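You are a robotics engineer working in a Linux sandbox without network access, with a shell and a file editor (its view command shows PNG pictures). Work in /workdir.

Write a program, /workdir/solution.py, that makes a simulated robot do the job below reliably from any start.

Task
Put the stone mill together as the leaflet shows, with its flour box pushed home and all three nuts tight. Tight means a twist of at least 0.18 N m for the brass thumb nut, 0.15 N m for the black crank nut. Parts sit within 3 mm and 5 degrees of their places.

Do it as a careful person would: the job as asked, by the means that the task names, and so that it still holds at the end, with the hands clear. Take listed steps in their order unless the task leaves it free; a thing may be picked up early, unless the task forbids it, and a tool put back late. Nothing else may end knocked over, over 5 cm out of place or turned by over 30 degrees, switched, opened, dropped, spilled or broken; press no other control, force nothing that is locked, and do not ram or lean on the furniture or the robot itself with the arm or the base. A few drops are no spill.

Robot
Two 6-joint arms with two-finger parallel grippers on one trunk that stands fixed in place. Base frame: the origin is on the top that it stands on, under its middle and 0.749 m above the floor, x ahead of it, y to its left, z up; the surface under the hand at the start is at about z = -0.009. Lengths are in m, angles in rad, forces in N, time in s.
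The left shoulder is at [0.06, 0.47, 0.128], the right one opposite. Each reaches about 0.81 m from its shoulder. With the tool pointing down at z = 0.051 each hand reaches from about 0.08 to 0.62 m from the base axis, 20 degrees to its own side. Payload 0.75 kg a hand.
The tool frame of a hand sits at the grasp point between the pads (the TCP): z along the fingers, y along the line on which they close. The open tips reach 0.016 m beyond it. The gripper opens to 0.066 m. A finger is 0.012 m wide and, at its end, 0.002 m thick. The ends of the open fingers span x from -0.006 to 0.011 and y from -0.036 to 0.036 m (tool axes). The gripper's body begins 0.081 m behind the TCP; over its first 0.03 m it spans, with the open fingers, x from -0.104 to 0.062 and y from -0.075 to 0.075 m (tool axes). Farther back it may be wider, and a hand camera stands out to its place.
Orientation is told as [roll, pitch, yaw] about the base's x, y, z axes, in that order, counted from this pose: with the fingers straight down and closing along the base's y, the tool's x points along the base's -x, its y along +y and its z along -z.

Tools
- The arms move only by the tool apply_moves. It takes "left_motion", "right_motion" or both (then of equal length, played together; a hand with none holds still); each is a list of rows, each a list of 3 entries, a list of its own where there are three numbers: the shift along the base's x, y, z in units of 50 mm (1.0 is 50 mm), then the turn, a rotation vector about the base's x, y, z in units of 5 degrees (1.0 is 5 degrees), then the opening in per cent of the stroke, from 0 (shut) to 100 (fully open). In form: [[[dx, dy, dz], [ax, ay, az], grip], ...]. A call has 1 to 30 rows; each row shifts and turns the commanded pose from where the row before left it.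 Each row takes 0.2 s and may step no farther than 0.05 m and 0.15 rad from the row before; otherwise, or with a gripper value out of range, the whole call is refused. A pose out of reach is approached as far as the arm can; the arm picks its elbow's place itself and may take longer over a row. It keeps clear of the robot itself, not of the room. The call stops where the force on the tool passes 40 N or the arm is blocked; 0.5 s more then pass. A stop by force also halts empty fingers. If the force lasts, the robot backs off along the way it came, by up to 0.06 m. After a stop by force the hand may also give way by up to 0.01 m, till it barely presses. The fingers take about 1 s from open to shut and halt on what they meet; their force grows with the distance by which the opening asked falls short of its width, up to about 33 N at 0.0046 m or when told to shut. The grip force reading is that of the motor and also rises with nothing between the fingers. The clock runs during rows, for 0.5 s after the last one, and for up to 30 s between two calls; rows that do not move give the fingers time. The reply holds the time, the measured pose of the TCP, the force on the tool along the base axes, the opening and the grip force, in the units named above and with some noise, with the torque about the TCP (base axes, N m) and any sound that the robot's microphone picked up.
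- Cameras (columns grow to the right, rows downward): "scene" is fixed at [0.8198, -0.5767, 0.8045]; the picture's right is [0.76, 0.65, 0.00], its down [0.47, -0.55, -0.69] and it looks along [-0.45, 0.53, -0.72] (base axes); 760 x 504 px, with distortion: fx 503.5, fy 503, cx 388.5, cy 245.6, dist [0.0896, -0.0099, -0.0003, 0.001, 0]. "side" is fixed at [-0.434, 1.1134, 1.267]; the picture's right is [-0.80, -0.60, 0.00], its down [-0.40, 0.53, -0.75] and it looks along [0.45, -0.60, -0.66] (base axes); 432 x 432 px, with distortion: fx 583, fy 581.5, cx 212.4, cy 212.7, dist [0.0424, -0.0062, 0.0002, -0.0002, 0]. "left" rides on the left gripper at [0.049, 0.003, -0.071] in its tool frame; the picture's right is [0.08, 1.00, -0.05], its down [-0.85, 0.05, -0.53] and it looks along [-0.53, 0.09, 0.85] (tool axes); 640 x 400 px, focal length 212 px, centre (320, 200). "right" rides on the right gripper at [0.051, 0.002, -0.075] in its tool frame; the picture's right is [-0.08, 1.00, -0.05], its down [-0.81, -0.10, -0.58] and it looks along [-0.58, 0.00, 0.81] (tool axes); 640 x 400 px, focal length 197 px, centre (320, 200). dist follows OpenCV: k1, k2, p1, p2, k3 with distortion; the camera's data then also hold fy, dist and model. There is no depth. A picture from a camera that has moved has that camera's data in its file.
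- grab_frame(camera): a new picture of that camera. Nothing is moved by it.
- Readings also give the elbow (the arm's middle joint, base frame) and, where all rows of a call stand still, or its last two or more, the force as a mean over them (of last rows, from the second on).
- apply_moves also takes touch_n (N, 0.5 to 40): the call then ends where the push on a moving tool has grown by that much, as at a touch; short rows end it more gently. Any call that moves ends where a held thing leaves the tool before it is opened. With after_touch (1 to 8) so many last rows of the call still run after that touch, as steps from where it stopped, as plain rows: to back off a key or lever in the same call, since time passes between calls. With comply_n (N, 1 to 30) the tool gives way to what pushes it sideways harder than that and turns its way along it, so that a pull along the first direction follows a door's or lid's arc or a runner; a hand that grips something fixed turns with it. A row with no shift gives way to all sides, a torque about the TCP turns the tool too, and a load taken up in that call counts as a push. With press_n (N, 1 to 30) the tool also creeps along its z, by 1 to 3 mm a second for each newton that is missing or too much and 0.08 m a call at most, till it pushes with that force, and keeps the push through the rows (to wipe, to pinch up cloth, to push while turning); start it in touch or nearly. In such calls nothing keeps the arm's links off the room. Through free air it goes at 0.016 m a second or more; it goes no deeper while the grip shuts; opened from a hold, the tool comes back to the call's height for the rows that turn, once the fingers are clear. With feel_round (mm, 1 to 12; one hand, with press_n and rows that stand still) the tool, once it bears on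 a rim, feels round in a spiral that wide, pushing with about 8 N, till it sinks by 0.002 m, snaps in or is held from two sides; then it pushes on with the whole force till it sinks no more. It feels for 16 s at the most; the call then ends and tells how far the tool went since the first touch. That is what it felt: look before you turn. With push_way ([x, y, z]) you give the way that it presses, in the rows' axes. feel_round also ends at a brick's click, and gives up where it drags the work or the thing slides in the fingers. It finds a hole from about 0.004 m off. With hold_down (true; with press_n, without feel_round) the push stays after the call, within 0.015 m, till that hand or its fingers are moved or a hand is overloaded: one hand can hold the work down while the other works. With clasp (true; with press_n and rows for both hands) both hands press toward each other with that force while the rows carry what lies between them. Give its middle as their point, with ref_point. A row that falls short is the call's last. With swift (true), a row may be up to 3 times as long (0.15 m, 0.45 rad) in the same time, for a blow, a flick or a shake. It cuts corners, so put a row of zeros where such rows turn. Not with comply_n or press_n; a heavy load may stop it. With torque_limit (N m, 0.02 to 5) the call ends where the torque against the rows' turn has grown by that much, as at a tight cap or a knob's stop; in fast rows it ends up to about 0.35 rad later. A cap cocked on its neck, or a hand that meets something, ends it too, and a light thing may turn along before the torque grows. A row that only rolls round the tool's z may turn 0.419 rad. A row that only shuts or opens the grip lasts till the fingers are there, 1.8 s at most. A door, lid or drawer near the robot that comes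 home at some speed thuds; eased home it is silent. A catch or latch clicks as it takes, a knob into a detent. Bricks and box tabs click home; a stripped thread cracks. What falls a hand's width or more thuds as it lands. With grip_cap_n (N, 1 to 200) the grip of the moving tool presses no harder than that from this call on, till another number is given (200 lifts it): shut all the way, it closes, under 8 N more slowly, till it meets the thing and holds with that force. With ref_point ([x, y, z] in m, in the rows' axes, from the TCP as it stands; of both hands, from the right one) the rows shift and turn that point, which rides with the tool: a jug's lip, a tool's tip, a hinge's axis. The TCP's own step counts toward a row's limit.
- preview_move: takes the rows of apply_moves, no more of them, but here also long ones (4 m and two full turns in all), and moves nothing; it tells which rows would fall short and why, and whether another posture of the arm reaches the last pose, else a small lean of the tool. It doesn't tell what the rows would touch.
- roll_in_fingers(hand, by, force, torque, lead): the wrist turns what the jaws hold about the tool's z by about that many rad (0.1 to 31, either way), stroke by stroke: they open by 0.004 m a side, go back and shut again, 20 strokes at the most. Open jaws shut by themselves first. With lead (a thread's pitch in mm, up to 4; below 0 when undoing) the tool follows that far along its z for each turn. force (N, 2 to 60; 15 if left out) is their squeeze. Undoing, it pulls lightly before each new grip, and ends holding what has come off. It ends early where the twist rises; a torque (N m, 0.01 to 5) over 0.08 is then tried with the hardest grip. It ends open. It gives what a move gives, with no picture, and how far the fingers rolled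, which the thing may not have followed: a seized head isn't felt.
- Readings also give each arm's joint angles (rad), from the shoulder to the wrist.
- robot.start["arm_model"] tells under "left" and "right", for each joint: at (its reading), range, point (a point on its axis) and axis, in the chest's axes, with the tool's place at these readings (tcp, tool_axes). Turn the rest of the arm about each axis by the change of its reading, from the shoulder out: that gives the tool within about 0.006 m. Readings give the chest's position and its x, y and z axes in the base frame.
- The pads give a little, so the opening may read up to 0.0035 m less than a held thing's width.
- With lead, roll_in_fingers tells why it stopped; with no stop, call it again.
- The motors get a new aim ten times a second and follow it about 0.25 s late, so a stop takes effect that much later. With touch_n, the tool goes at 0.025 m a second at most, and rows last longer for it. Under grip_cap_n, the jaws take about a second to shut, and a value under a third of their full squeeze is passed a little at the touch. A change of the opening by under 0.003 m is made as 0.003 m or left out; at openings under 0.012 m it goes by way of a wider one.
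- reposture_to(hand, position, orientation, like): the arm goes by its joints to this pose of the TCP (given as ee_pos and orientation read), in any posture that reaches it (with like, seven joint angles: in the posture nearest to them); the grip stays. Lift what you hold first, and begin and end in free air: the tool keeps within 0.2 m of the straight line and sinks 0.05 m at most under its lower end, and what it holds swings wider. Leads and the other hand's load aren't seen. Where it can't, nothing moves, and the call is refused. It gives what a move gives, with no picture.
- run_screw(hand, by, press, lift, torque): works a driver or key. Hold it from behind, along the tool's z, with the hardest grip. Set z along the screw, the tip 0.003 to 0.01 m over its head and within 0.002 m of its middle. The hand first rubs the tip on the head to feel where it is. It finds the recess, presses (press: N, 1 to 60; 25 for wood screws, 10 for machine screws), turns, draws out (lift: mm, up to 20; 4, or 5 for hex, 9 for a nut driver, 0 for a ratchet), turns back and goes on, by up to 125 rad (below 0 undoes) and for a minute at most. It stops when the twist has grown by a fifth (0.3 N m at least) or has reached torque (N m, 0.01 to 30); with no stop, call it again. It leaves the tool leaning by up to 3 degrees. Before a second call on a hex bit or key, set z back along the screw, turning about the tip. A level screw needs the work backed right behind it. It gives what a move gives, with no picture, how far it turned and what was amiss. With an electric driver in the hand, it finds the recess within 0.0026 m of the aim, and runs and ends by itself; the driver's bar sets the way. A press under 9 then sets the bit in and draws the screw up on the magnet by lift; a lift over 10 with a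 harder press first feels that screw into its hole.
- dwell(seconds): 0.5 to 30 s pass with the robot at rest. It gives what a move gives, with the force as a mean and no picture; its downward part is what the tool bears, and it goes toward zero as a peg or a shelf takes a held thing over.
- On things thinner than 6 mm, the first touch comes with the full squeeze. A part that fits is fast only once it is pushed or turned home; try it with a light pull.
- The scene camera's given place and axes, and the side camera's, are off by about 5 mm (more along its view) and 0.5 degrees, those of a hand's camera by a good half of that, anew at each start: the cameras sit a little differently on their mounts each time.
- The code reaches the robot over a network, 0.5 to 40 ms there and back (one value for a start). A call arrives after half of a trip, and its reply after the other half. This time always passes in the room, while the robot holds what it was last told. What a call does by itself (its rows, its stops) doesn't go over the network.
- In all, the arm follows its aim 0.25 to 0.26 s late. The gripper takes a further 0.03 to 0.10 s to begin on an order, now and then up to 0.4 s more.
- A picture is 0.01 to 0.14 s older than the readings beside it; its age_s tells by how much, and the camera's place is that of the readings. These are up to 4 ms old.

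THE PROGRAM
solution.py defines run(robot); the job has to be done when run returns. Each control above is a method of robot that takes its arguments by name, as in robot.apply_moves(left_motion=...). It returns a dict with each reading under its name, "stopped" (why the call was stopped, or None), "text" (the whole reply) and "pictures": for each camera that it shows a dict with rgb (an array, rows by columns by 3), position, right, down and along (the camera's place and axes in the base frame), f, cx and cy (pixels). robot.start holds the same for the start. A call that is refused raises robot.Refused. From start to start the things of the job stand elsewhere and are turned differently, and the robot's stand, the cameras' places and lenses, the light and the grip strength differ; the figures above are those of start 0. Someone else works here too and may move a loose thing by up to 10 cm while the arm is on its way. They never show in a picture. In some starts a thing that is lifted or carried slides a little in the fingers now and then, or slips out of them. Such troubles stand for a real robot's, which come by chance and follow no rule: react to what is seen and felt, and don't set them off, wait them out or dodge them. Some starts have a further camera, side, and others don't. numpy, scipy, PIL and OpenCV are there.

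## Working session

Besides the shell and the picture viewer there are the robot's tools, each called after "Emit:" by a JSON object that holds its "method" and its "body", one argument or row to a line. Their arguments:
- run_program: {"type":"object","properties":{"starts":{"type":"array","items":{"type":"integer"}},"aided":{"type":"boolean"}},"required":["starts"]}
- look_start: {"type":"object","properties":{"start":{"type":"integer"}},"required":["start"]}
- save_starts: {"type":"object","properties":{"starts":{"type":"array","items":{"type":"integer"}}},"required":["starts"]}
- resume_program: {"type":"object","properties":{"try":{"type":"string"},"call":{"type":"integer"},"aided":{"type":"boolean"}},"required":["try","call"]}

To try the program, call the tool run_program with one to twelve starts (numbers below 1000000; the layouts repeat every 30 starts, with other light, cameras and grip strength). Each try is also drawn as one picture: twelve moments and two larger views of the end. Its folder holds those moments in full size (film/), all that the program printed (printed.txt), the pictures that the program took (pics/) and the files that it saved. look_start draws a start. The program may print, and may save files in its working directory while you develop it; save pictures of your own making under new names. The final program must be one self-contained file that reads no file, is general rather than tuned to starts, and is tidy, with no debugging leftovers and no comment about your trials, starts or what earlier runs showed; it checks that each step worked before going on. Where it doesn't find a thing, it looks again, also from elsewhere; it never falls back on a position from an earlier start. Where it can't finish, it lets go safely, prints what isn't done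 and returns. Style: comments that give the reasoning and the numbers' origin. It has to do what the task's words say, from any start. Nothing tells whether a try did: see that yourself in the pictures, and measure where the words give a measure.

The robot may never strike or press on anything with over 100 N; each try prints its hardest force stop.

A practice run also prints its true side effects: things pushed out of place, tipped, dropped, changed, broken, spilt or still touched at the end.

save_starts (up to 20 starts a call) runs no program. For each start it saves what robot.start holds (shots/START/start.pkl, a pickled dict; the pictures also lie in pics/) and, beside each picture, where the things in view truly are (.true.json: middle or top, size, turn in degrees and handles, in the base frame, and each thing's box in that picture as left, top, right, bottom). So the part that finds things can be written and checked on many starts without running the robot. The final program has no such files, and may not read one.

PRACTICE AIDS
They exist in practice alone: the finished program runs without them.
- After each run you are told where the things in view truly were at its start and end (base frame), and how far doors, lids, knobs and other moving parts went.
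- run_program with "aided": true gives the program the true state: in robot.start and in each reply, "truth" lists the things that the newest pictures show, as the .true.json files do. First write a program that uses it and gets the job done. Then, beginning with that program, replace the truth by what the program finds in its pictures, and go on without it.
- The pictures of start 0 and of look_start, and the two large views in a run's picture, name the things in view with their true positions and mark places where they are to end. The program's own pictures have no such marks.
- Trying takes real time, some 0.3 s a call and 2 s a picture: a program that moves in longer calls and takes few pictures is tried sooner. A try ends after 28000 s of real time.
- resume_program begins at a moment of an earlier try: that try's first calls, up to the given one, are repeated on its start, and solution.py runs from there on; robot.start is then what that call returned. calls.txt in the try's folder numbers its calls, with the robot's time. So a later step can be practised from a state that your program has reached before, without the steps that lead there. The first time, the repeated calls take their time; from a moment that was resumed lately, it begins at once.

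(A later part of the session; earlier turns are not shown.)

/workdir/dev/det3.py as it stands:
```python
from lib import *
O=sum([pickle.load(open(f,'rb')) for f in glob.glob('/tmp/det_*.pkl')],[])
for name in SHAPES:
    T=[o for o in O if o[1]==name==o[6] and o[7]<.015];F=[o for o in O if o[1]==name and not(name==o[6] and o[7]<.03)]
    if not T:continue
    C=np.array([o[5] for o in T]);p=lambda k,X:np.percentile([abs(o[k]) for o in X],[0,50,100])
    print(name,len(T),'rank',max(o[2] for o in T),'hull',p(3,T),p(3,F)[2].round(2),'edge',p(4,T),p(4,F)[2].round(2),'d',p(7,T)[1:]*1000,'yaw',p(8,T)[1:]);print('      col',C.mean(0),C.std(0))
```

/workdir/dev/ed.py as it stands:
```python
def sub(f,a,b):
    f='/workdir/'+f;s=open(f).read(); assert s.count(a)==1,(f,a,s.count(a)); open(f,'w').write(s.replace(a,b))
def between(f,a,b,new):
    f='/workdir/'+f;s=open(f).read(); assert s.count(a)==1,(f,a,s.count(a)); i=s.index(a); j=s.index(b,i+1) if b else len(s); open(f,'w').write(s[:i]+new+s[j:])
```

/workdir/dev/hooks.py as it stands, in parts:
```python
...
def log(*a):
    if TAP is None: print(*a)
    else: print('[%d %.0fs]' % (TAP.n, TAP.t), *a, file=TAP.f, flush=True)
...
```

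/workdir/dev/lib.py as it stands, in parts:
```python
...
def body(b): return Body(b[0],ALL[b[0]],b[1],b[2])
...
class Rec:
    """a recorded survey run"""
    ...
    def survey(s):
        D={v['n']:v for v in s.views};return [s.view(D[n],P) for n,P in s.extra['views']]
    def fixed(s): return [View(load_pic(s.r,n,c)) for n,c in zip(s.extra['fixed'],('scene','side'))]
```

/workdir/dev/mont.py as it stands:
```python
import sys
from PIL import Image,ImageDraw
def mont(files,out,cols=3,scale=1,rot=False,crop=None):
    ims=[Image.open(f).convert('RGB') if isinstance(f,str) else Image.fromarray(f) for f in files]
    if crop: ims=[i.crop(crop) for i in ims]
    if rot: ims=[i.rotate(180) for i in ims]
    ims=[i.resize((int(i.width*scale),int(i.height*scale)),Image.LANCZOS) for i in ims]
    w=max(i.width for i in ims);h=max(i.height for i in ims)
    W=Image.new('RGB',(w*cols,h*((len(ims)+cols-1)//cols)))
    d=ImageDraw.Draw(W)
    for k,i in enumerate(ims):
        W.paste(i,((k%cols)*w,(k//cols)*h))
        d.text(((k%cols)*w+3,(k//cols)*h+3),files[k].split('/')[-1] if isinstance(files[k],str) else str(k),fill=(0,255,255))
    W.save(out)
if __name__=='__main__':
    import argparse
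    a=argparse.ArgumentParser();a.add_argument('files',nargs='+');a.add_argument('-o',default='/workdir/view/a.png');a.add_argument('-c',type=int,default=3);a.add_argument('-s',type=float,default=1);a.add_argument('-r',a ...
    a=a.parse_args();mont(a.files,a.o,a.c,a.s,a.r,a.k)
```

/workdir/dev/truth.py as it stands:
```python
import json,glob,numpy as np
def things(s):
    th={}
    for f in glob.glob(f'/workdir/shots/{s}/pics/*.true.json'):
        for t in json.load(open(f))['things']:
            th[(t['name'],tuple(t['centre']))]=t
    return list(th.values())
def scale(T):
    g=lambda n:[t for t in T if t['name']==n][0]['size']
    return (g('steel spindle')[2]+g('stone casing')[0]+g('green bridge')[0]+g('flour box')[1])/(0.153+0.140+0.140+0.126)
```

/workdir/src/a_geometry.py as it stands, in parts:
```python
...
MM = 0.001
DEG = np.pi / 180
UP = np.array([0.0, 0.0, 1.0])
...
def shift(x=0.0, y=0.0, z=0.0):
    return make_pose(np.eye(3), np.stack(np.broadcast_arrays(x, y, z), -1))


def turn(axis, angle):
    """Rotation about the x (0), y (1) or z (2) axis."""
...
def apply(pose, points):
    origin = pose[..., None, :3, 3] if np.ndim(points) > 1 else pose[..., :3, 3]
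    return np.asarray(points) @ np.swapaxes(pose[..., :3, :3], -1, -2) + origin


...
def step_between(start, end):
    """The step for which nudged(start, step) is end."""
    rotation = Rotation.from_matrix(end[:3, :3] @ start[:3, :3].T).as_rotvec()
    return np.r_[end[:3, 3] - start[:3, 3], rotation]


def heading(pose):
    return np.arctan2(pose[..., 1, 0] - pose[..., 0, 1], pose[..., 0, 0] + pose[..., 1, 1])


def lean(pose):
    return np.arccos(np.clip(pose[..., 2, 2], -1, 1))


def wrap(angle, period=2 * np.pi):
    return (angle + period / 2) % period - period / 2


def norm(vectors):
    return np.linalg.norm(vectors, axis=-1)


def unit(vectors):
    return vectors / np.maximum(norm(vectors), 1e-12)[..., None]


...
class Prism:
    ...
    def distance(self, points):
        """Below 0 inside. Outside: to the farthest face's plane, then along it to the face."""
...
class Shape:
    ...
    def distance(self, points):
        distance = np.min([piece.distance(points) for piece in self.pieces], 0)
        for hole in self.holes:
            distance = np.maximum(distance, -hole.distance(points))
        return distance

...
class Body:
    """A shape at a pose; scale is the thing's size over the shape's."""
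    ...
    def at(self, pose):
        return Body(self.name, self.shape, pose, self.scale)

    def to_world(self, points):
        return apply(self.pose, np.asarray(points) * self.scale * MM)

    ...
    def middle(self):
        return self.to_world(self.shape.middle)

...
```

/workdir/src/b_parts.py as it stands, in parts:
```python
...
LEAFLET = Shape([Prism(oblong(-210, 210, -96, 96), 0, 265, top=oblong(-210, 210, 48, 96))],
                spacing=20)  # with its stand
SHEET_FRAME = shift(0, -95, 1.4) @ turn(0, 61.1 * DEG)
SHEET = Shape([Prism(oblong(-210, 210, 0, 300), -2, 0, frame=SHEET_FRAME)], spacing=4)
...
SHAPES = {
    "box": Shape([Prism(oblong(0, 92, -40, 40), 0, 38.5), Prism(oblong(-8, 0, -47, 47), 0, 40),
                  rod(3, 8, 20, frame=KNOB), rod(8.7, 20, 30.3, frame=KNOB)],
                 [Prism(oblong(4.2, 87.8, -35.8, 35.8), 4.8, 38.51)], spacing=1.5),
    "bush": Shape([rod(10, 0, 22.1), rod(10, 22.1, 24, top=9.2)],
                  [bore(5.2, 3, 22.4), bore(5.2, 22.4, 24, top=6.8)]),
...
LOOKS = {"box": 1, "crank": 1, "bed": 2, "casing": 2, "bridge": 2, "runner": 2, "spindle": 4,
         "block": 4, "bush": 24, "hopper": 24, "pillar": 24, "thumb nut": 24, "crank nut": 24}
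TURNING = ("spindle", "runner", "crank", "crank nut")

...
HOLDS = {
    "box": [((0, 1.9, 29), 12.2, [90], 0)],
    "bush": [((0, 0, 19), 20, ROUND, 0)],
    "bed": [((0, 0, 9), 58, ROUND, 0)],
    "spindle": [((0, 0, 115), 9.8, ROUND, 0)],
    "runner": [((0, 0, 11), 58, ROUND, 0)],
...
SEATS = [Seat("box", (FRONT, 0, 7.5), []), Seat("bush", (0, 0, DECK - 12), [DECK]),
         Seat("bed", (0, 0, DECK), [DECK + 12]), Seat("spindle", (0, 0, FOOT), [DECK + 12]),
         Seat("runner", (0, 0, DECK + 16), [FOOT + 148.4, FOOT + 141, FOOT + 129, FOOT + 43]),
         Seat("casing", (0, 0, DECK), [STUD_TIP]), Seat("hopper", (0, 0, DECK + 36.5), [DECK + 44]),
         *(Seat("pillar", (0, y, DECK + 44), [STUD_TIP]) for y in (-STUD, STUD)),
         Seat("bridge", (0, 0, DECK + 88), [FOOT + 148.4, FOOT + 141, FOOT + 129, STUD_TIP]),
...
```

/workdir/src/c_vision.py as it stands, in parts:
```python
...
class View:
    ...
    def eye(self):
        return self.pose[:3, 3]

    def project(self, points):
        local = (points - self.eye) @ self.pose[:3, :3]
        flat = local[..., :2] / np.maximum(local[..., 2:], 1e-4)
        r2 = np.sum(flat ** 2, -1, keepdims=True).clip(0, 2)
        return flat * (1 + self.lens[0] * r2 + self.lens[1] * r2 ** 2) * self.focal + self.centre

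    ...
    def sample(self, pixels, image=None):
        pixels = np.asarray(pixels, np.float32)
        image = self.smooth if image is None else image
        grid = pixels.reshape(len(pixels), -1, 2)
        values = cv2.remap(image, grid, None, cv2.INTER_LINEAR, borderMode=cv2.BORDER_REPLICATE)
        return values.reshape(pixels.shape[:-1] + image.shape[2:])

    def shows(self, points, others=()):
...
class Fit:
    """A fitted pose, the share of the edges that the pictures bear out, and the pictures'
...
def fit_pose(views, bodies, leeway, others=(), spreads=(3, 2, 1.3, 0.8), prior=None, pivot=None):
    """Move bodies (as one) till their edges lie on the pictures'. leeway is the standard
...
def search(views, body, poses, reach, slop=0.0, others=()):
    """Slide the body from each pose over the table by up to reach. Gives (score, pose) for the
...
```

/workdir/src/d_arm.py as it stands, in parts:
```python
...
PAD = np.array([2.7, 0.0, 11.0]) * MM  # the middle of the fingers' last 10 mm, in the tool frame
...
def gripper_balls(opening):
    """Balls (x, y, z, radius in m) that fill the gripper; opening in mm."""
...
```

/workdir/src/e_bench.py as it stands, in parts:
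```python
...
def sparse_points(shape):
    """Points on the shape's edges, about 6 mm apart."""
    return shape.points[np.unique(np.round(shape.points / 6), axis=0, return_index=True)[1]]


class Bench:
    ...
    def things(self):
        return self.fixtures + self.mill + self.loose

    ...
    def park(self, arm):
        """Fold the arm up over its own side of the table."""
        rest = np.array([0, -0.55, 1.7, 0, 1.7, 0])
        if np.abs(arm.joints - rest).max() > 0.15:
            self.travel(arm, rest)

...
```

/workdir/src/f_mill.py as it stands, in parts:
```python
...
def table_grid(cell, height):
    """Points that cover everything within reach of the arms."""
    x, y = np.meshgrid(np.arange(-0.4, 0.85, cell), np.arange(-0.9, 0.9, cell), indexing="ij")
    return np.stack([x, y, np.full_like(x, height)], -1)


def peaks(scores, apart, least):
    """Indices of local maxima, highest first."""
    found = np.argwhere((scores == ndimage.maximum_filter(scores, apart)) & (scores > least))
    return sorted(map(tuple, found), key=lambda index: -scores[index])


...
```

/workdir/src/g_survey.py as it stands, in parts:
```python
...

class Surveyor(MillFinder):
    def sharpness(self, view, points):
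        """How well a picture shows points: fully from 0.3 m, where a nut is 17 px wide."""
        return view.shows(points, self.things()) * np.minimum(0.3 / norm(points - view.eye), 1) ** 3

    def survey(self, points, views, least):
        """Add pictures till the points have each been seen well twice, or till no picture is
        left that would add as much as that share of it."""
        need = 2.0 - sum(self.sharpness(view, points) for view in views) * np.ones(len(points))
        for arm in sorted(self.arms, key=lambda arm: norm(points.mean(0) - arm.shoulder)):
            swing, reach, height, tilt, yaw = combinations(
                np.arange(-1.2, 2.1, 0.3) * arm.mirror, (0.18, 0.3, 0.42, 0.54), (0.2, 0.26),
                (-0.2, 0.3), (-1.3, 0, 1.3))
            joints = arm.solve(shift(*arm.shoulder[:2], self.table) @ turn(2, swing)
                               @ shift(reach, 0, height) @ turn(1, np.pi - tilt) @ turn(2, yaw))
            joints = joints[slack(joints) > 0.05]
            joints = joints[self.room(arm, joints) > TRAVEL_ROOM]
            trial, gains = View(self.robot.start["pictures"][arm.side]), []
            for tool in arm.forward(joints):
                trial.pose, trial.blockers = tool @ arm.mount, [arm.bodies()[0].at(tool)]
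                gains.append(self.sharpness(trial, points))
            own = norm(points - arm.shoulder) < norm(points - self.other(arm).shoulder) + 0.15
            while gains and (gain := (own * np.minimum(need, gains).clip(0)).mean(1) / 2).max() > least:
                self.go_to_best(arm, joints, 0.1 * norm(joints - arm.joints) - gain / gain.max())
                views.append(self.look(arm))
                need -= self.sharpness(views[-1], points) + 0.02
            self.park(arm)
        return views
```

View /workdir/view/a.png

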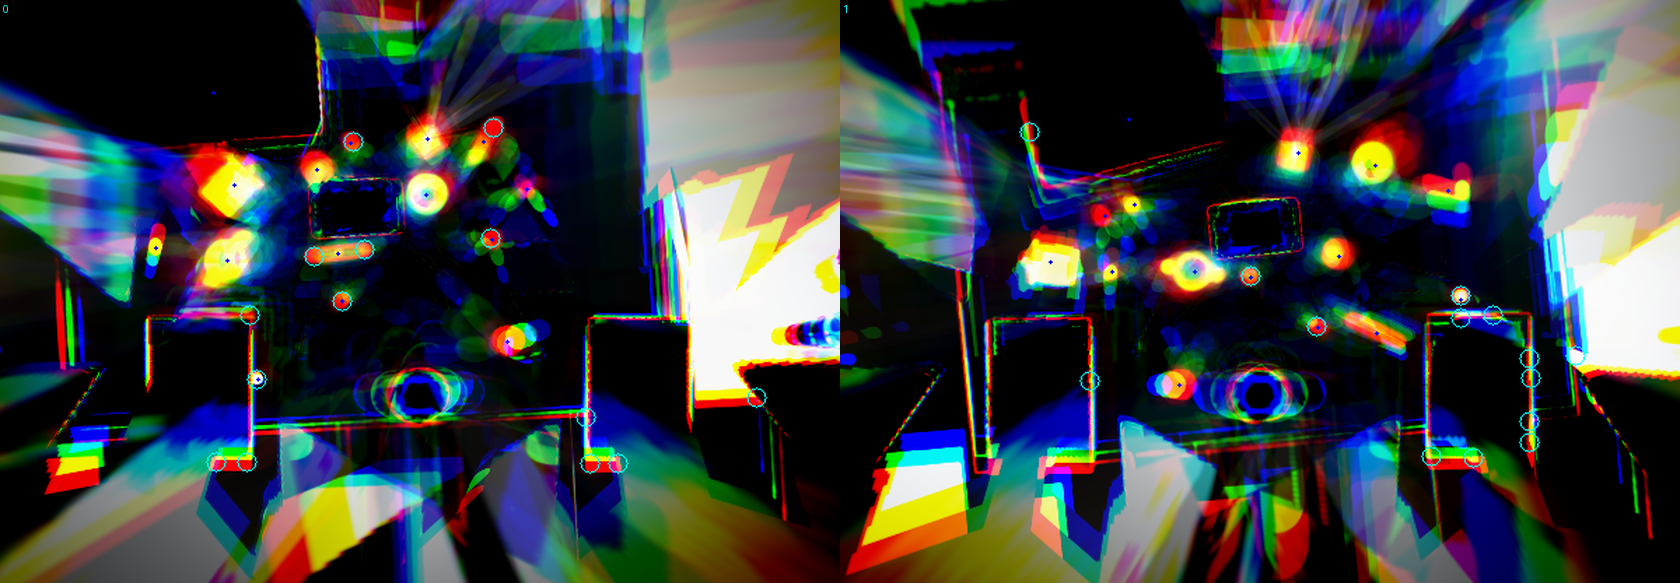

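```bash
cd /workdir/dev && python - <<'E'
from ed import *
sub('src/b_parts.py','''TURNING = (''','''MATERIALS = {"pillar": 1, "crank nut": 1, "bridge": 2, "bed": 3, "runner": 3, "spindle": 3}
TURNING = (''')
between('src/g_survey.py','class Surveyor(MillFinder):','    def sharpness','''CELL = 0.003
LAYERS = (0.005, 0.014, 0.026, 0.04, 0.056)  # heights that tell the parts' outlines apart


def ramp(values, low, high):
    return np.clip((values - low) / (high - low), 0, 1)


def blur(image, spread):
    return cv2.GaussianBlur(np.float32(image), (0, 0), spread)


def paper_map(view):
    """Where a picture shows white with fine print on it."""
    white = view.smooth.min(2)
    paper = cv2.morphologyEx(white, cv2.MORPH_CLOSE, np.ones((25, 25)))
    ink = cv2.morphologyEx(white, cv2.MORPH_BLACKHAT, np.ones((7, 7))) > 30
    return np.float32(ramp(paper / np.percentile(white, 99), 0.75, 0.92) * ramp(blur(ink, 7), 0.02, 0.15))


def likely_places(layers, part):
    """Table points, best first, where the layers are full within a part and empty round it."""
    steps = np.arange(-(reach := int((part.radius + 0.014) / CELL)), reach + 1) * CELL
    z, x, y = np.meshgrid(LAYERS, steps, steps, indexing="ij")
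    scores, grid = [], table_grid(CELL, 0)
    for yaw in np.arange(0, np.pi, 15 * DEG):
        gap = part.at(turn(2, yaw) @ part.pose).distance(np.stack([x, y, z], -1))
        inside, around = gap < 0.002, (gap > 0.006) & (gap < 0.014)
        kernels = np.float32(inside / inside.sum() - around / around.sum())
        scores.append(sum(cv2.filter2D(layer, -1, kernel) for layer, kernel in zip(layers, kernels)))
    return [grid[index] for index in peaks(np.max(scores, 0) * (norm(grid) < 0.8), 13, 0.05)]


class Surveyor(MillFinder):
    def find_leaflet(self, views, spreads):
        """Where the pictures agree on a printed sheet of its size and lean; None if nowhere."""
        grid, maps = table_grid(0.015, self.table), [paper_map(view) for view in views]
        rows, layers = apply(SHEET_FRAME, np.outer([30, 90, 150, 210, 270, 350], [0, 1, 0])) * MM, []
        for row in rows:
            points = (grid + row * UP).reshape(-1, 3)
            shown = np.array([view.shows(points) for view in views])
            paper = [view.sample(view.project(points), image) for view, image in zip(views, maps)]
            layers.append(((shown * paper).sum(0) / (shown.sum(0) + 1)).reshape(grid.shape[:2]))
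        poses = shift(*np.moveaxis(grid, -1, 0))[:, :, None] @ turn(2, np.arange(0, 360, 6) * DEG)
        poses = poses[np.sum(poses[..., :2, 1] * unit(poses[..., :2, 3] - [0.3, 0]), -1) > 0]
        scores = np.zeros(len(poses))
        for (row, layer), x in itertools.product(zip(rows, layers), np.linspace(-0.27, 0.27, 7)):
            cells = (apply(poses, row + [x, 0, 0]) - grid[0, 0])[:, :2] / 0.015
            weight = 1 / 25 if abs(x) < 0.21 and row[2] < 0.265 else -0.5 / 17
            scores += weight * ndimage.map_coordinates(layer, cells.T, order=1)
        if scores.max() < 0.15:
            return None
        pose = poses[scores.argmax()]
        fit, scale = max(((fit_pose(views, [Body("sheet", SHEET, pose, scale)],
                                    [0.02, 0.02, 0.001, 0, 0, 0.1], self.mill, spreads), scale)
                          for scale in np.arange(0.92, 1.1, 0.025)), key=lambda found: found[0].support)
        self.dbg = scores.max(), fit.support, pose
        return Body("leaflet", LEAFLET, fit.pose, scale)

    def read_table(self, view):
        """For each pixel: how much it looks like each material (warm, black, green, speckled),
        and whether it shows the table's plane rather than something known."""
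        u, v = np.meshgrid(*(np.arange(1.5, size, 4) for size in view.size))
        rays = view.rays(np.c_[u.ravel(), v.ravel()])
        points = view.eye + rays * (view.eye[2] - self.table) / np.maximum(-rays[:, 2:], 0.15)
        shown = (view.shows(points, self.things()) & (rays[:, 2] < -0.15)).reshape(u.shape)
        near = shown & (norm(points - [0.25, 0, 0]) < 0.5).reshape(u.shape)
        # Logarithms of brightness, of red over blue, and of green over both.
        tints = np.log(view.smooth + 20) @ np.float32([[1 / 3, 1, -0.5], [1 / 3, 0, 1], [1 / 3, -1, -0.5]])
        coarse = tints[2::4, 2::4]
        usual = table = np.median(coarse[near] if near.sum() > 100 else coarse.reshape(-1, 3), 0)
        for spread in (24, 12, 8):  # the bare table's own look follows the light and soft shadows
            bare = shown * np.exp(-np.sum(((coarse - table) / [0.3, 0.08, 0.05]) ** 2, 2))
            table = usual + (blur(bare[..., None] * (coarse - usual), spread)
                             / (blur(bare, spread)[..., None] + 0.002))
        bright, warm, green = np.moveaxis(tints - cv2.resize(table, view.size), -1, 0)
        grain = np.sqrt(blur((bright - blur(bright, 2)) ** 2, 1.5))
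        shown = cv2.resize(cv2.erode(np.float32(shown), None), view.size)
        materials = [ramp(warm, 0.12, 0.28), ramp(-bright, 0.35, 0.7) * ramp(np.hypot(warm, green), 0.2, 0.1),
                     ramp(green - warm / 2, 0.06, 0.16),
                     ramp(grain, 0.03, 0.07) * ramp(blur(bright, 2), -0.8, -0.5) * ramp(warm, 0.45, 0.3)]
        return np.float32(np.dstack([*materials, np.ones_like(shown)]) * shown[..., None])

    def carve(self, views):
        """For each material and layer, a map of where all pictures show that material."""
        grid = table_grid(CELL, self.table)
        sums = np.zeros((len(LAYERS), *grid.shape[:2], 5), np.float32)
        for view in views:
            materials = self.read_table(view)
            weight = np.float32(np.minimum(0.3 / norm(grid - view.eye), 1) ** 2)[..., None]
            for layer, height in zip(sums, LAYERS):
                layer += weight * view.sample(view.project(grid + height * UP), materials)
        return np.moveaxis(sums[..., :4] / (sums[..., 4:] + 0.15), -1, 0) ** 2

    def match(self, part, views, reach):
        """Put the part where its edges suit the five nearest pictures; give how well."""
        probes = part.to_world(part.shape.corners[::5])
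        views = sorted(views, key=lambda view: -self.sharpness(view, probes).sum()
                       + norm(view.eye - part.middle))[:5]
        looks = 1 if lean(part.pose) > 0.5 else 24 if part.name in ("bed", "runner") else LOOKS[part.name]
        for yaws in (range(0, 360 // looks, 15), [-8, -4, 0, 4, 8] if looks < 24 else [0]):
            poses = shift(*part.middle) @ turn(2, np.radians(yaws)) @ shift(*-part.middle) @ part.pose
            score, part.pose = search(views, part, poses, reach, 0.003, self.things())[0]
        return score

    def candidates(self, names, views):
        layers, found = self.carve(views), []
        for name in dict.fromkeys(names):
            model = Body(name, SHAPES[name], shift(*-SHAPES[name].middle[:2] * self.scale * MM), self.scale)
            for place in likely_places(layers[MATERIALS.get(name, 0)], model)[:8]:
                part = model.at(shift(*place[:2], self.table) @ model.pose)
                found.append((self.match(part, views, 0.015), part))
        return found

''')
E
cat > det2.py <<'E'
from lib import *
out=[]
for r in sys.argv[1:]:
    R=Rec(r);J=R.J;J.loose=[];V=R.survey();t=time.time();T=[b for b in R.truth if b.name=='leaflet'][0]
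    for W,sp in(([R.view(v) for v in R.views[:4]]+R.fixed(),(12,8,6)),(V,(10,6,4,2))):
        b=J.find_leaflet(W,sp)
        if b is None: print(R.n,'none')
        else: print(R.n,'leaflet %.2f %.2f'%J.dbg[:2],step_between(T.pose,J.dbg[2])[[0,1,5]]*[1000,1000,57],step_between(T.pose,b.pose)[[0,1,5]]*[1000,1000,57],'%.3f'%(b.scale-T.scale),'%.0fs'%(time.time()-t))
    J.loose=[T];C=J.candidates([n for n in SHAPES if n!='spindle'],V);k={}
    for s,c in C:
        k[c.name]=k.get(c.name,-1)+1
        T=min(R.truth,key=lambda o:norm((o.middle-c.middle)[:2])+(o.name=='spindle'));d=norm((T.middle-c.middle)[:2])
        out.append((R.n,c.name,k[c.name],0,s,np.zeros(1),T.name,d,wrap(heading(T.pose)-heading(c.pose),2*np.pi/LOOKS[c.name])/DEG,c.pose))
    print(R.n,'%.0fs'%(time.time()-t),[(b.name) for b in R.truth if b.name in SHAPES and b.name!='spindle' and not any(o[0]==R.n and o[1]==b.name and norm((b.at(o[9]).middle-b.middle)[:2])<.015 for o in out)],flush=True)
pickle.dump(out,open('/tmp/det_%s.pkl'%R.n,'wb'))
E
cat > par.sh <<'E'
#!/bin/bash
# par.sh script args... : split args over two processes
s=$1; shift; L=("$@"); h=$(( (${#L[@]}+1)/2 )); export OMP_NUM_THREADS=1 OPENBLAS_NUM_THREADS=1
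python $s ${L[@]:0:$h} > /tmp/par_a.txt 2>&1 & python $s ${L[@]:$h} > /tmp/par_b.txt 2>&1; wait; cat /tmp/par_a.txt /tmp/par_b.txt
E
chmod +x par.sh; sed -i "s/;print('      col'.*//; s/'hull',p(3,T),p(3,F)\[2\].round(2),//" det3.py; ./par.sh det2.py /workdir/runs/022_*; python det3.py
```

```text
30 leaflet 0.56 0.81 [ 2.   -5.    0.99] [-5.37 -2.36 -0.63] 0.025 4s
30 leaflet 0.63 0.95 [17.   10.   -4.97] [ 4.38 -2.4  -0.17] -0.000 10s
30 42s []
31 leaflet 0.62 0.85 [ 1.   18.    0.99] [ 5.58 -4.41  0.49] 0.019 3s
31 leaflet 0.58 0.90 [ 1.   18.    0.99] [-0.5  -3.81  0.17] -0.006 8s
31 39s []
33 leaflet 0.62 0.85 [-6.    9.   -3.98] [ 1.41  7.79 -0.98] -0.019 4s
33 leaflet 0.42 0.92 [9.   9.   1.99] [ 4.22  1.21 -0.13] 0.006 10s
33 41s []
37 leaflet 0.58 0.87 [24.   10.   -1.99] [18.28 -4.93 -0.32] -0.028 3s
37 leaflet 0.48 0.92 [-6.   10.    3.98] [-5.28  6.03  1.03] -0.003 10s
37 42s []
38 leaflet 0.65 0.83 [ -5.   -25.    -7.96] [  4.17 -24.46  -3.72] -0.003 3s
38 leaflet 0.53 0.55 [ 40.   155.   105.45] [ 40.06 149.97 104.1 ] -0.003 9s
38 41s ['thumb nut']
40 leaflet 0.55 0.81 [ -6.   -36.    -4.97] [  9.53 -37.69  -6.46] -0.016 4s
40 leaflet 0.61 0.54 [ 69.   249.   -40.79] [ 51.85 230.44 -41.16] -0.066 9s
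40 41s ['crank nut']
41 leaflet 0.52 0.64 [ -7.   157.    82.57] [ 13.57 137.64  78.96] -0.045 3s
41 leaflet 0.63 0.71 [ 8.   37.   -0.99] [10.68 14.73 -1.68] 0.055 10s
41 42s []
47 leaflet 0.53 0.83 [ 4. -3. -0.] [ 1.79 -1.56  0.86] 0.013 3s
47 leaflet 0.55 0.89 [ 4.   -3.   -5.97] [-2.58 -5.97 -0.8 ] 0.013 8s
47 40s []
48 leaflet 0.49 0.87 [12.   -6.   -3.98] [ 3.43 11.46  0.29] -0.010 3s
48 leaflet 0.45 0.65 [ 57.   219.   -27.86] [ 55.4  221.1  -25.49] -0.085 8s
48 38s []
50 leaflet 0.52 0.86 [-11.    37.    -8.95] [-5.36 15.63 -1.94] 0.027 2s
50 leaflet 0.42 0.43 [ 34.   142.   -74.61] [ 23.25 142.2  -73.11] -0.073 7s
50 41s []
56 leaflet 0.64 0.87 [-7.   20.    2.98] [-1.41  7.68  0.24] -0.030 3s
56 leaflet 0.66 0.92 [-7.   20.   -2.98] [-5.36  2.    0.05] -0.005 9s
56 43s []
58 leaflet 0.61 0.86 [-14.   -16.    -2.98] [ -3.98 -10.62  -0.59] -0.034 3s
58 leaflet 0.61 0.53 [61.   74.    2.98] [52.95 69.44  2.37] -0.009 8s
58 41s []
box 12 rank 0 edge [0.76 0.8  0.86] 0.63 d [ 3.8  11.18] yaw [1. 2.]
bush 12 rank 3 edge [0.72 0.82 0.84] 0.64 d [3.16 8.94] yaw [5. 7.]
bed 12 rank 1 edge [0.69 0.73 0.76] 0.74 d [2.7  7.07] yaw [50.5 87. ]
runner 12 rank 1 edge [0.66 0.74 0.81] 0.69 d [3.38 6.32] yaw [16. 82.]
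casing 12 rank 2 edge [0.77 0.81 0.86] 0.59 d [2.53 6.32] yaw [1. 2.]
hopper 12 rank 0 edge [0.79 0.83 0.88] 0.59 d [3.16 9.22] yaw [3.5 7. ]
pillar 24 rank 5 edge [0.73 0.82 0.86] 0.55 d [3.86 9.85] yaw [3. 7.]
bridge 12 rank 0 edge [0.8  0.84 0.87] 0.61 d [3.   9.49] yaw [1. 2.]
thumb nut 23 rank 2 edge [0.71 0.82 0.86] 0.74 d [3.16 9.06] yaw [5. 7.]
crank 12 rank 1 edge [0.68 0.77 0.81] 0.61 d [3.   9.22] yaw [1. 2.]
crank nut 11 rank 4 edge [0.71 0.82 0.86] 0.71 d [3.16 8.06] yaw [3. 7.]
block 12 rank 0 edge [0.75 0.81 0.83] 0.58 d [ 3.08 10.2 ] yaw [1. 3.]
```

```bash
cd /workdir && grep -E "STROKE|arc|DONE" runs/021_start2/out.log | sed -E 's/\[\(\[[-0-9., ]*, ([0-9.]+)\], ([-0-9]+), [0-9]+\)/ z\1 y\2/' | cut -c1-150 | sed -n '1,2p;8,16p;27,40p'
```

```text
[516 854s] DONE thumb nut 0.71 [  -0.6  -55.8  169.9   -0.5   -0.7 -134.6]  z172.5 y-135, ([-95.0, -38.6, 0.8], 9, 0)]
[516 854s] arc 38 right
[580 992s] STROKE 12 -0.04/-0.05/9 g10 0.02/0.02/-7 0.04/0.04/-4 0.08/0.08/-1 0.07/0.07/0  z166.3 y46, ([-95.0, -38.6, 0.8], 9, 0)]
[590 1014s] STROKE 12 -0.03/-0.03/4 g10 0.07/0.07/0 0.08/0.07/0 0.03/0.03/5 0.06/0.06/0  z165.2 y137, ([-95.0, -38.6, 0.8], 9, 0)]
[600 1035s] STROKE 12 -0.00/-0.01/1 g10 0.08/0.08/-3 0.13/0.13/0 0.14/0.15/0 0.02/0.02/3  z165.2 y-17, ([-95.0, -38.6, 0.8], 9, 0)]
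[612 1059s] STROKE 12 0.00/0.00/8 g10 0.19/0.20/-4 0.02/0.02/0 0.07/0.07/-1 0.14/0.14/-1  z165.2 y-31, ([-95.0, -38.6, 0.8], 9, 0)]
[626 1081s] STROKE 18 0.05/0.05/0 g15 0.38/0.39/0  z165.2 y-32, ([-95.0, -38.6, 0.8], 9, 0)]
[638 1096s] STROKE 25 -0.02/-0.02/12 g22 0.23/0.24/2  z165.2 y-34, ([-95.0, -38.6, 0.8], 9, 0)]
[651 1112s] STROKE 200 -0.05/-0.05/5 g33 0.24/0.25/-1  z165.2 y-39, ([-95.0, -38.6, 0.8], 9, 0)]
[739 1246s] DONE thumb nut 0.21 [  0.6  57.9 187.2   0.6  -0.8  90. ]  z165.2 y-39, ([2.1, 57.7, 172.5], 91, 0)]
[746 1258s] arc 24 right
[846 1443s] STROKE 12 -0.01/0.15/1 g10 -0.03/0.07/2 -0.03/0.19/-6 -0.01/0.20/-7  z165.2 y-38, ([2.1, 57.7, 165.2], 17, 0)]
[854 1458s] STROKE 12 -0.07/-0.03/2 g10 -0.01/0.13/3 -0.02/0.16/-5 0.02/0.21/1  z165.2 y-38, ([2.1, 57.7, 165.2], -163, 0)]
[862 1474s] STROKE 12 -0.10/0.08/1 g10 -0.03/0.10/2 0.12/0.33/-5 0.14/0.30/0  z165.2 y-38, ([2.1, 57.7, 165.2], 112, 0)]
[874 1496s] STROKE 12 -0.73/-1.47/5 g10 -0.06/0.12/9 0.01/0.16/-1 -0.02/0.15/0  z165.2 y-38, ([2.1, 57.7, 165.2], 102, 0)]
[886 1515s] STROKE 12 0.02/0.16/9 g10 0.01/0.13/3 0.10/0.31/-5 0.12/0.37/-7  z165.2 y-38, ([2.1, 57.7, 165.2], 102, 0)]
[894 1531s] STROKE 12 -0.03/-0.10/3 g10 -0.04/0.08/2 0.04/0.26/-6 0.06/0.08/-5  z165.2 y-38, ([2.1, 57.7, 165.2], 102, 0)]
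[904 1548s] STROKE 12 0.06/0.20/0 g10 -0.03/0.09/3 0.07/0.28/-1 0.10/0.27/0  z165.2 y-38, ([2.1, 57.7, 165.2], 102, 0)]
[915 1567s] STROKE 12 0.02/-0.10/0 g9 -0.01/0.10/2 0.13/0.35/-1 0.11/0.22/0  z165.2 y-38, ([2.1, 57.7, 165.2], 102, 0)]
[930 1588s] STROKE 18 0.00/-0.22/0 g15 0.12/0.22/2  z165.2 y-38, ([2.1, 57.7, 165.2], 97, 0)]
[942 1604s] STROKE 25 0.07/0.09/0 g23 0.10/0.22/3  z165.2 y-38, ([2.1, 57.7, 165.2], 75, 0)]
[958 1623s] STROKE 200 0.04/-0.10/0 g33 0.02/0.17/4  z165.2 y-38, ([2.1, 57.7, 165.2], 75, 0)]
[997 1695s] DONE crank 0.23 [  0.1  -2.1 183.6  -0.2  -0.8 -89.8]  z178.7 y-88]
[1026 1742s] DONE crank nut 0.46 [ -0.4  -3.2 201.9  -1.4  -2.8 149.9]  z203.5 y150]
[1026 1742s] arc 39 right
```

```bash
cd /workdir/dev && python - <<'E'
from ed import *
between('src/g_survey.py','    def find_leaflet','        grid, maps =','''    def fit_leaflet(self, views, poses, spreads):
        """The leaflet, if its sheet's edges suit the pictures near one of the poses."""
        def best(guesses):
            fits = [(fit_pose(views, [Body("sheet", SHEET, pose, scale)],
                              [0.02, 0.02, 0.001, 0, 0, 0.1], self.mill, spreads), scale)
                    for pose, scale in guesses]
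            return max(fits, key=lambda found: found[0].support, default=(Fit(np.eye(4)), 1))

        fit, _ = best((pose, 1) for pose in poses)
        fit, scale = best((fit.pose, scale) for scale in np.arange(0.92, 1.1, 0.025))
        return [Body("leaflet", LEAFLET, fit.pose, scale)] * bool(len(poses) and fit.support > 0.65)

    def leaflet_places(self, views):
        """Poses at which the pictures agree on a printed sheet of its size and lean."""
''')
between('src/g_survey.py','        if scores.max() < 0.15:','    def read_table','''        ends, places = apply(poses, [[-0.2, 0, 0], [0.2, 0, 0]]), []
        while scores.max() > 0.15 and len(places) < 10:
            places.append(poses[scores.argmax()])
            scores[norm(ends - ends[scores.argmax()]).max(1) < 0.08] = 0
        return places

''')
between('src/g_survey.py','    def candidates','    def sharpness','''    def identify(self, names, views):
        """Those of the named parts that the pictures show, each at a place of its own."""
        layers, found = self.carve(views), []
        for name in dict.fromkeys(names):
            model = Body(name, SHAPES[name], shift(*-SHAPES[name].middle[:2] * self.scale * MM),
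                         self.scale)
            for index in likely_places(layers[MATERIALS.get(name, 0)], model)[:8 if LOOKS[name] > 4 else 4]:
                part = model.at(shift(*table_grid(CELL, self.table)[index]) @ model.pose)
                score = self.match(part, views, 0.015)
                # The two stones differ by 3 mm in height, and the runner is the warmer in colour.
                warmth = blur(np.sqrt(layers[0, 1]), 6)[index] - 0.2
                found.append((score + {"bed": -0.3, "runner": 0.3}.get(name, 0) * min(warmth, 0.2), part))
        places, scores, parts = [], np.zeros((len(names), len(found))), {}
        for score, part in sorted(found, key=lambda item: -item[0]):
            place = next((k for k, other in enumerate(places) if overlap(part, other)), len(places))
            places += [part] * (place == len(places))
            if score > 0.64 and parts.setdefault((part.name, place), part) is part:
                scores[np.equal(names, part.name), place] = score
        chosen = [parts[names[row], place] for row, place
                  in zip(*linear_sum_assignment(scores, maximize=True)) if scores[row, place]]
        return [part for part in chosen
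                if not any(overlap(part, other) for other in chosen if other.radius > part.radius)]

    def find(self, names, views=(), near=None):
        """Find the named parts, first near a place if one is given, with more and more pictures."""
        points, views = table_grid(0.03, self.table + 0.01).reshape(-1, 3), list(views)
        points = points[(norm(points) < 0.73) & (points[:, 0] > -0.13)
                        & (np.min([body.distance(points) for body in self.things()], 0) > 0)]
        rounds = [(points, 2, 0.012), (points, 2.5, 0.004), (points, 5, 0.004)]
        if near is not None:
            rounds.insert(0, (points[np.argsort(norm(points - near))[:80]], 2.5, 0.06))
        for wanted, times, least in rounds:
            self.survey(wanted, views, times, least)
            parts = self.identify(names, views)
            if len(parts) == len(names):
                self.loose += parts
                return parts
        missing = {name for name in names if names.count(name) > [part.name for part in parts].count(name)}
        raise Missing("nowhere to be seen: " + ", ".join(sorted(missing)))

''')
sub('src/g_survey.py','def paper_map(view):','''def overlap(a, b):
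    return norm(a.middle - b.middle) < a.radius + b.radius and min(
        one.distance(np.vstack([other.to_world(sparse_points(other.shape))])).min()
        for one, other in ((a, b), (b, a))) < -0.002


def paper_map(view):''')
sub('src/g_survey.py','def ramp(','''class Missing(Trouble):
    """A part can't be found."""


def ramp(''')
between('src/g_survey.py','    def survey(self','        for arm in sorted','''    def survey(self, points, views, times, least):
        """Add pictures till the points have each been seen well so many times, or till no
        picture is left that would add the least share of that."""
        need = np.full(len(points), float(times)) - sum(self.sharpness(view, points) for view in views)
''')
sub('src/g_survey.py','''            self.park(arm)
        return views
''','''            self.park(arm)
''')
sub('src/g_survey.py','''        return score

    def identify''','''        return 0 if any(overlap(part, other) for other in self.loose) else score

    def identify''')
sub('src/g_survey.py','''    return norm(a.middle - b.middle) < a.radius + b.radius and min(
        one.distance(np.vstack([other.to_world(sparse_points(other.shape))])).min()
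        for one, other in ((a, b), (b, a))) < -0.002''','''    """Whether two bodies share more room than errors of measurement would explain."""
    apart = norm((a.middle - b.middle)[:2])
    return apart < 0.015 or apart < a.radius + b.radius and any(
        np.mean(one.distance(other.to_world(sparse_points(other.shape))) < 0.001) > 0.25
        for one, other in ((a, b), (b, a)))''')
E
cat > det2.py <<'E'
from lib import *
for r in sys.argv[1:]:
    R=Rec(r);J=R.J;J.loose=[];V=R.survey();t=time.time();T=[b for b in R.truth if b.name=='leaflet'][0]
    W=[R.view(v) for v in R.views[:4]]+R.fixed();L=J.fit_leaflet(W,J.leaflet_places(W),(12,8,6));L2=J.fit_leaflet(V,[L[0].pose],(10,6,4,2))
    print(R.n,'leaflet',*[step_between(T.pose,b.pose)[[0,1,5]]*[1000,1000,57] for b in L+L2],'%.3f'%(L2[0].scale-T.scale),'%.0fs'%(time.time()-t),end=' ')
    J.loose=L2;C=J.identify([s.name for s in SEATS if s.name!='spindle']+['block'],V)
    ok=lambda a,b:a.name==b.name and norm((a.middle-b.middle)[:2])<.015
    print('%.0fs'%(time.time()-t),'missed',[b.name for b in R.truth if b.name in SHAPES and b.name!='spindle' and not any(ok(b,c) for c in C)],'false',[(c.name,c.middle) for c in C if not any(ok(b,c) for b in R.truth)],flush=True)
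E
./par.sh det2.py /workdir/runs/022_*
cat > /tmp/a.py <<'E'
import sys;sys.path.insert(0,'/workdir/dev')
from lib import *
HOLDS['box']=[((0,1.9,33),12.2,[90],0),((44,37.9,32),4.2,[0],0)]
for n,H in HOLDS.items():
    for point,width,turns,slant in H:
        o=[]
        for flip in (0,180):
          for tilt in range(-70,71,10):
            T=turn(2,turns[0]*DEG)@shift(*np.multiply(point,MM))@turn(0,slant*DEG)@turn(2,flip*DEG)@turn(1,np.pi+tilt*DEG)@shift(*-PAD)
            B=gripper_balls(round(width+4));o.append(int(round((SHAPES[n].distance(apply(T,B[:,:3])/MM)-B[:,3]/MM).min())))
        print(n,width,*o[:15],'|',*o[15:])
E
python /tmp/a.py
```

```text
30 leaflet [-3.75  1.4  -0.63] [ 4.42 -2.39 -0.17] -0.000 13s Traceback (most recent call last):
  File "/workdir/dev/det2.py", line 6, in <module>
    J.loose=L2;C=J.identify([s.name for s in SEATS if s.name!='spindle']+['block'],V)
                 ~~~~~~~~~~^^^^^^^^^^^^^^^^^^^^^^^^^^^^^^^^^^^^^^^^^^^^^^^^^^^^^^^^^^
  File "/workdir/src/g_survey.py", line 140, in identify
    part = model.at(shift(*table_grid(CELL, self.table)[index]) @ model.pose)
                           ~~~~~~~~~~~~~~~~~~~~~~~~~~~~^^^^^^^
IndexError: arrays used as indices must be of integer (or boolean) type
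41 leaflet [  8.45 -14.19  -0.11] [-3.83  0.4  -0.47] 0.005 11s Traceback (most recent call last):
  File "/workdir/dev/det2.py", line 6, in <module>
    J.loose=L2;C=J.identify([s.name for s in SEATS if s.name!='spindle']+['block'],V)
                 ~~~~~~~~~~^^^^^^^^^^^^^^^^^^^^^^^^^^^^^^^^^^^^^^^^^^^^^^^^^^^^^^^^^^
  File "/workdir/src/g_survey.py", line 140, in identify
    part = model.at(shift(*table_grid(CELL, self.table)[index]) @ model.pose)
                           ~~~~~~~~~~~~~~~~~~~~~~~~~~~~^^^^^^^
IndexError: arrays used as indices must be of integer (or boolean) type
box 12.2 -8 -5 -4 -3 -2 -3 -2 -2 -3 -2 -3 -4 -4 -7 -10 | -8 -5 -4 -3 -2 -3 -2 -2 -3 -2 -3 -4 -4 -7 -10
box 4.2 -9 -6 -3 -4 -3 -3 -3 -3 -3 -3 -3 -4 -5 -8 -6 | -9 -6 -3 -4 -3 -3 -3 -3 -3 -3 -3 -4 -5 -8 -10
bush 20 2 2 2 2 2 2 2 2 2 2 2 2 2 2 2 | 2 2 2 2 2 2 2 2 2 2 2 2 2 2 2
bed 58 2 2 2 2 2 2 2 2 2 2 2 2 2 2 2 | 2 2 2 2 2 2 2 2 2 2 2 2 2 2 2
spindle 9.8 2 2 2 2 2 2 2 2 2 2 2 2 2 2 2 | 2 2 2 2 2 2 2 2 2 2 2 2 2 2 2
runner 58 2 2 2 2 2 2 2 2 2 2 2 2 2 2 2 | 2 2 2 2 2 2 2 2 2 2 2 2 2 2 2
casing 6.7 -7 -4 -2 -3 -2 -2 -2 -1 -2 -2 -2 -3 -3 -4 -7 | -7 -4 -2 -3 -2 -2 -2 -1 -2 -2 -2 -3 -3 -4 -7
casing 24 -16 -16 -8 -6 -3 0 2 2 2 2 2 2 2 2 2 | 2 2 2 2 2 2 2 2 1 -2 -6 -8 -9 -10 -12
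hopper 4.6 -9 -5 -5 -3 -4 -3 -2 -1 -2 -4 -3 -4 -5 -8 -7 | -9 -5 -5 -3 -4 -3 -2 -1 -2 -4 -3 -4 -5 -8 -7
pillar 20 2 2 2 2 2 2 2 2 2 2 2 2 2 2 2 | 2 2 2 2 2 2 2 2 2 2 2 2 2 2 2
bridge 28 2 2 2 2 2 2 2 2 2 2 2 2 2 2 2 | 2 2 2 2 2 2 2 2 2 2 2 2 2 2 2
thumb nut 26 2 2 2 2 2 2 2 2 2 2 2 2 2 2 2 | 2 2 2 2 2 2 2 2 2 2 2 2 2 2 2
crank 22 1 1 1 1 1 2 1 1 1 1 0 0 0 -1 0 | 0 -1 -1 1 1 1 1 1 1 1 1 1 1 1 1
crank nut 25 2 2 2 2 2 2 2 2 2 2 2 2 2 2 2 | 2 2 2 2 2 2 2 2 2 2 2 2 2 2 2
```

```bash
cd /workdir/dev && python - <<'E'
from ed import *
sub('src/g_survey.py','return [grid[index] for index in peaks(np.max(scores, 0) * (norm(grid) < 0.8), 13, 0.05)]','return peaks(np.max(scores, 0) * (norm(grid) < 0.8), 13, 0.05)')
sub('src/g_survey.py','"""Table points, best first,','"""Cells, best first,')
E
./par.sh det2.py /workdir/runs/022_*
sed -i 's/B=gripper_balls.*/o.append("%.1f"%SHAPES[n].distance(apply(T,F*MM)\/MM).min())/; s/^        o=\[\]/        o=[];F=fingertip_shape(width).points/; s/for flip in (0,180)/for flip in (0,)/' /tmp/a.py; python /tmp/a.py | grep -E "box|casing|hopper|crank 2"
```

```text
30 leaflet [-3.75  1.4  -0.63] [ 4.42 -2.39 -0.17] -0.000 12s 39s missed [] false []
31 leaflet [ 6.65 -4.79  0.05] [-0.5  -3.81  0.17] -0.006 12s 39s missed [] false []
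33 leaflet [1.63 3.86 0.26] [ 4.21  1.21 -0.12] 0.006 14s 43s missed [] false []
37 leaflet [18.55 -5.1  -0.25] [-5.45  6.01  1.06] -0.003 11s 44s missed [] false []
38 leaflet [  8.85 -15.39  -2.08] [-2.25  6.91  0.84] -0.003 13s 42s missed ['thumb nut'] false []
40 leaflet [ 13.11 -36.92  -7.67] [ 0.62  4.41 -0.77] 0.009 13s 42s missed ['crank nut'] false []
41 leaflet [  8.45 -14.19  -0.11] [-3.83  0.4  -0.47] 0.005 12s 41s missed [] false []
47 leaflet [ 2.08 -2.87  0.56] [-2.54 -5.98 -0.8 ] 0.013 9s 37s missed [] false []
48 leaflet [ 1.73 11.58  0.75] [ 1.31 -5.29 -0.8 ] -0.010 10s 40s missed [] false []
50 leaflet [ 0.59 15.94 -0.09] [ 0.97 -2.1   0.29] 0.002 8s 37s missed [] false []
56 leaflet [0.62 6.6  0.15] [-5.23  2.14  0.04] -0.005 11s 44s missed [] false []
58 leaflet [-3.45 -6.07 -0.46] [-0.65 -1.82 -0.47] -0.009 11s 44s missed [] false []
box 12.2 -2.1 -0.0 -0.0 -0.0 -0.0 -0.0 -0.0 -0.0 -0.0 -0.0 -0.0 -0.0 -0.0 -2.1 -2.1 |
box 4.2 -3.9 -0.0 -0.0 -0.0 -0.0 -0.0 -0.0 -0.0 -0.0 -0.0 -0.0 -0.0 -0.0 -2.0 -2.0 |
casing 6.7 -3.3 -2.4 -1.2 -0.8 -0.7 -0.6 -0.5 -0.4 -0.5 -0.6 -0.8 -1.4 -2.4 -3.3 -3.3 |
casing 24 -3.3 -3.3 -3.3 -3.2 -3.1 -0.7 -0.0 -0.0 -0.0 -0.0 -0.0 -0.0 -0.0 -0.0 -0.0 |
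hopper 4.6 -2.2 -2.3 -2.4 -2.5 -1.5 -0.7 -0.4 -0.4 -0.9 -1.6 -2.5 -2.4 -2.3 -2.3 -2.1 |
crank 22 0.2 0.1 0.1 0.1 0.0 -0.0 -0.1 -0.1 -0.1 -0.2 -0.2 -0.2 -0.2 -0.2 -0.2 |
```

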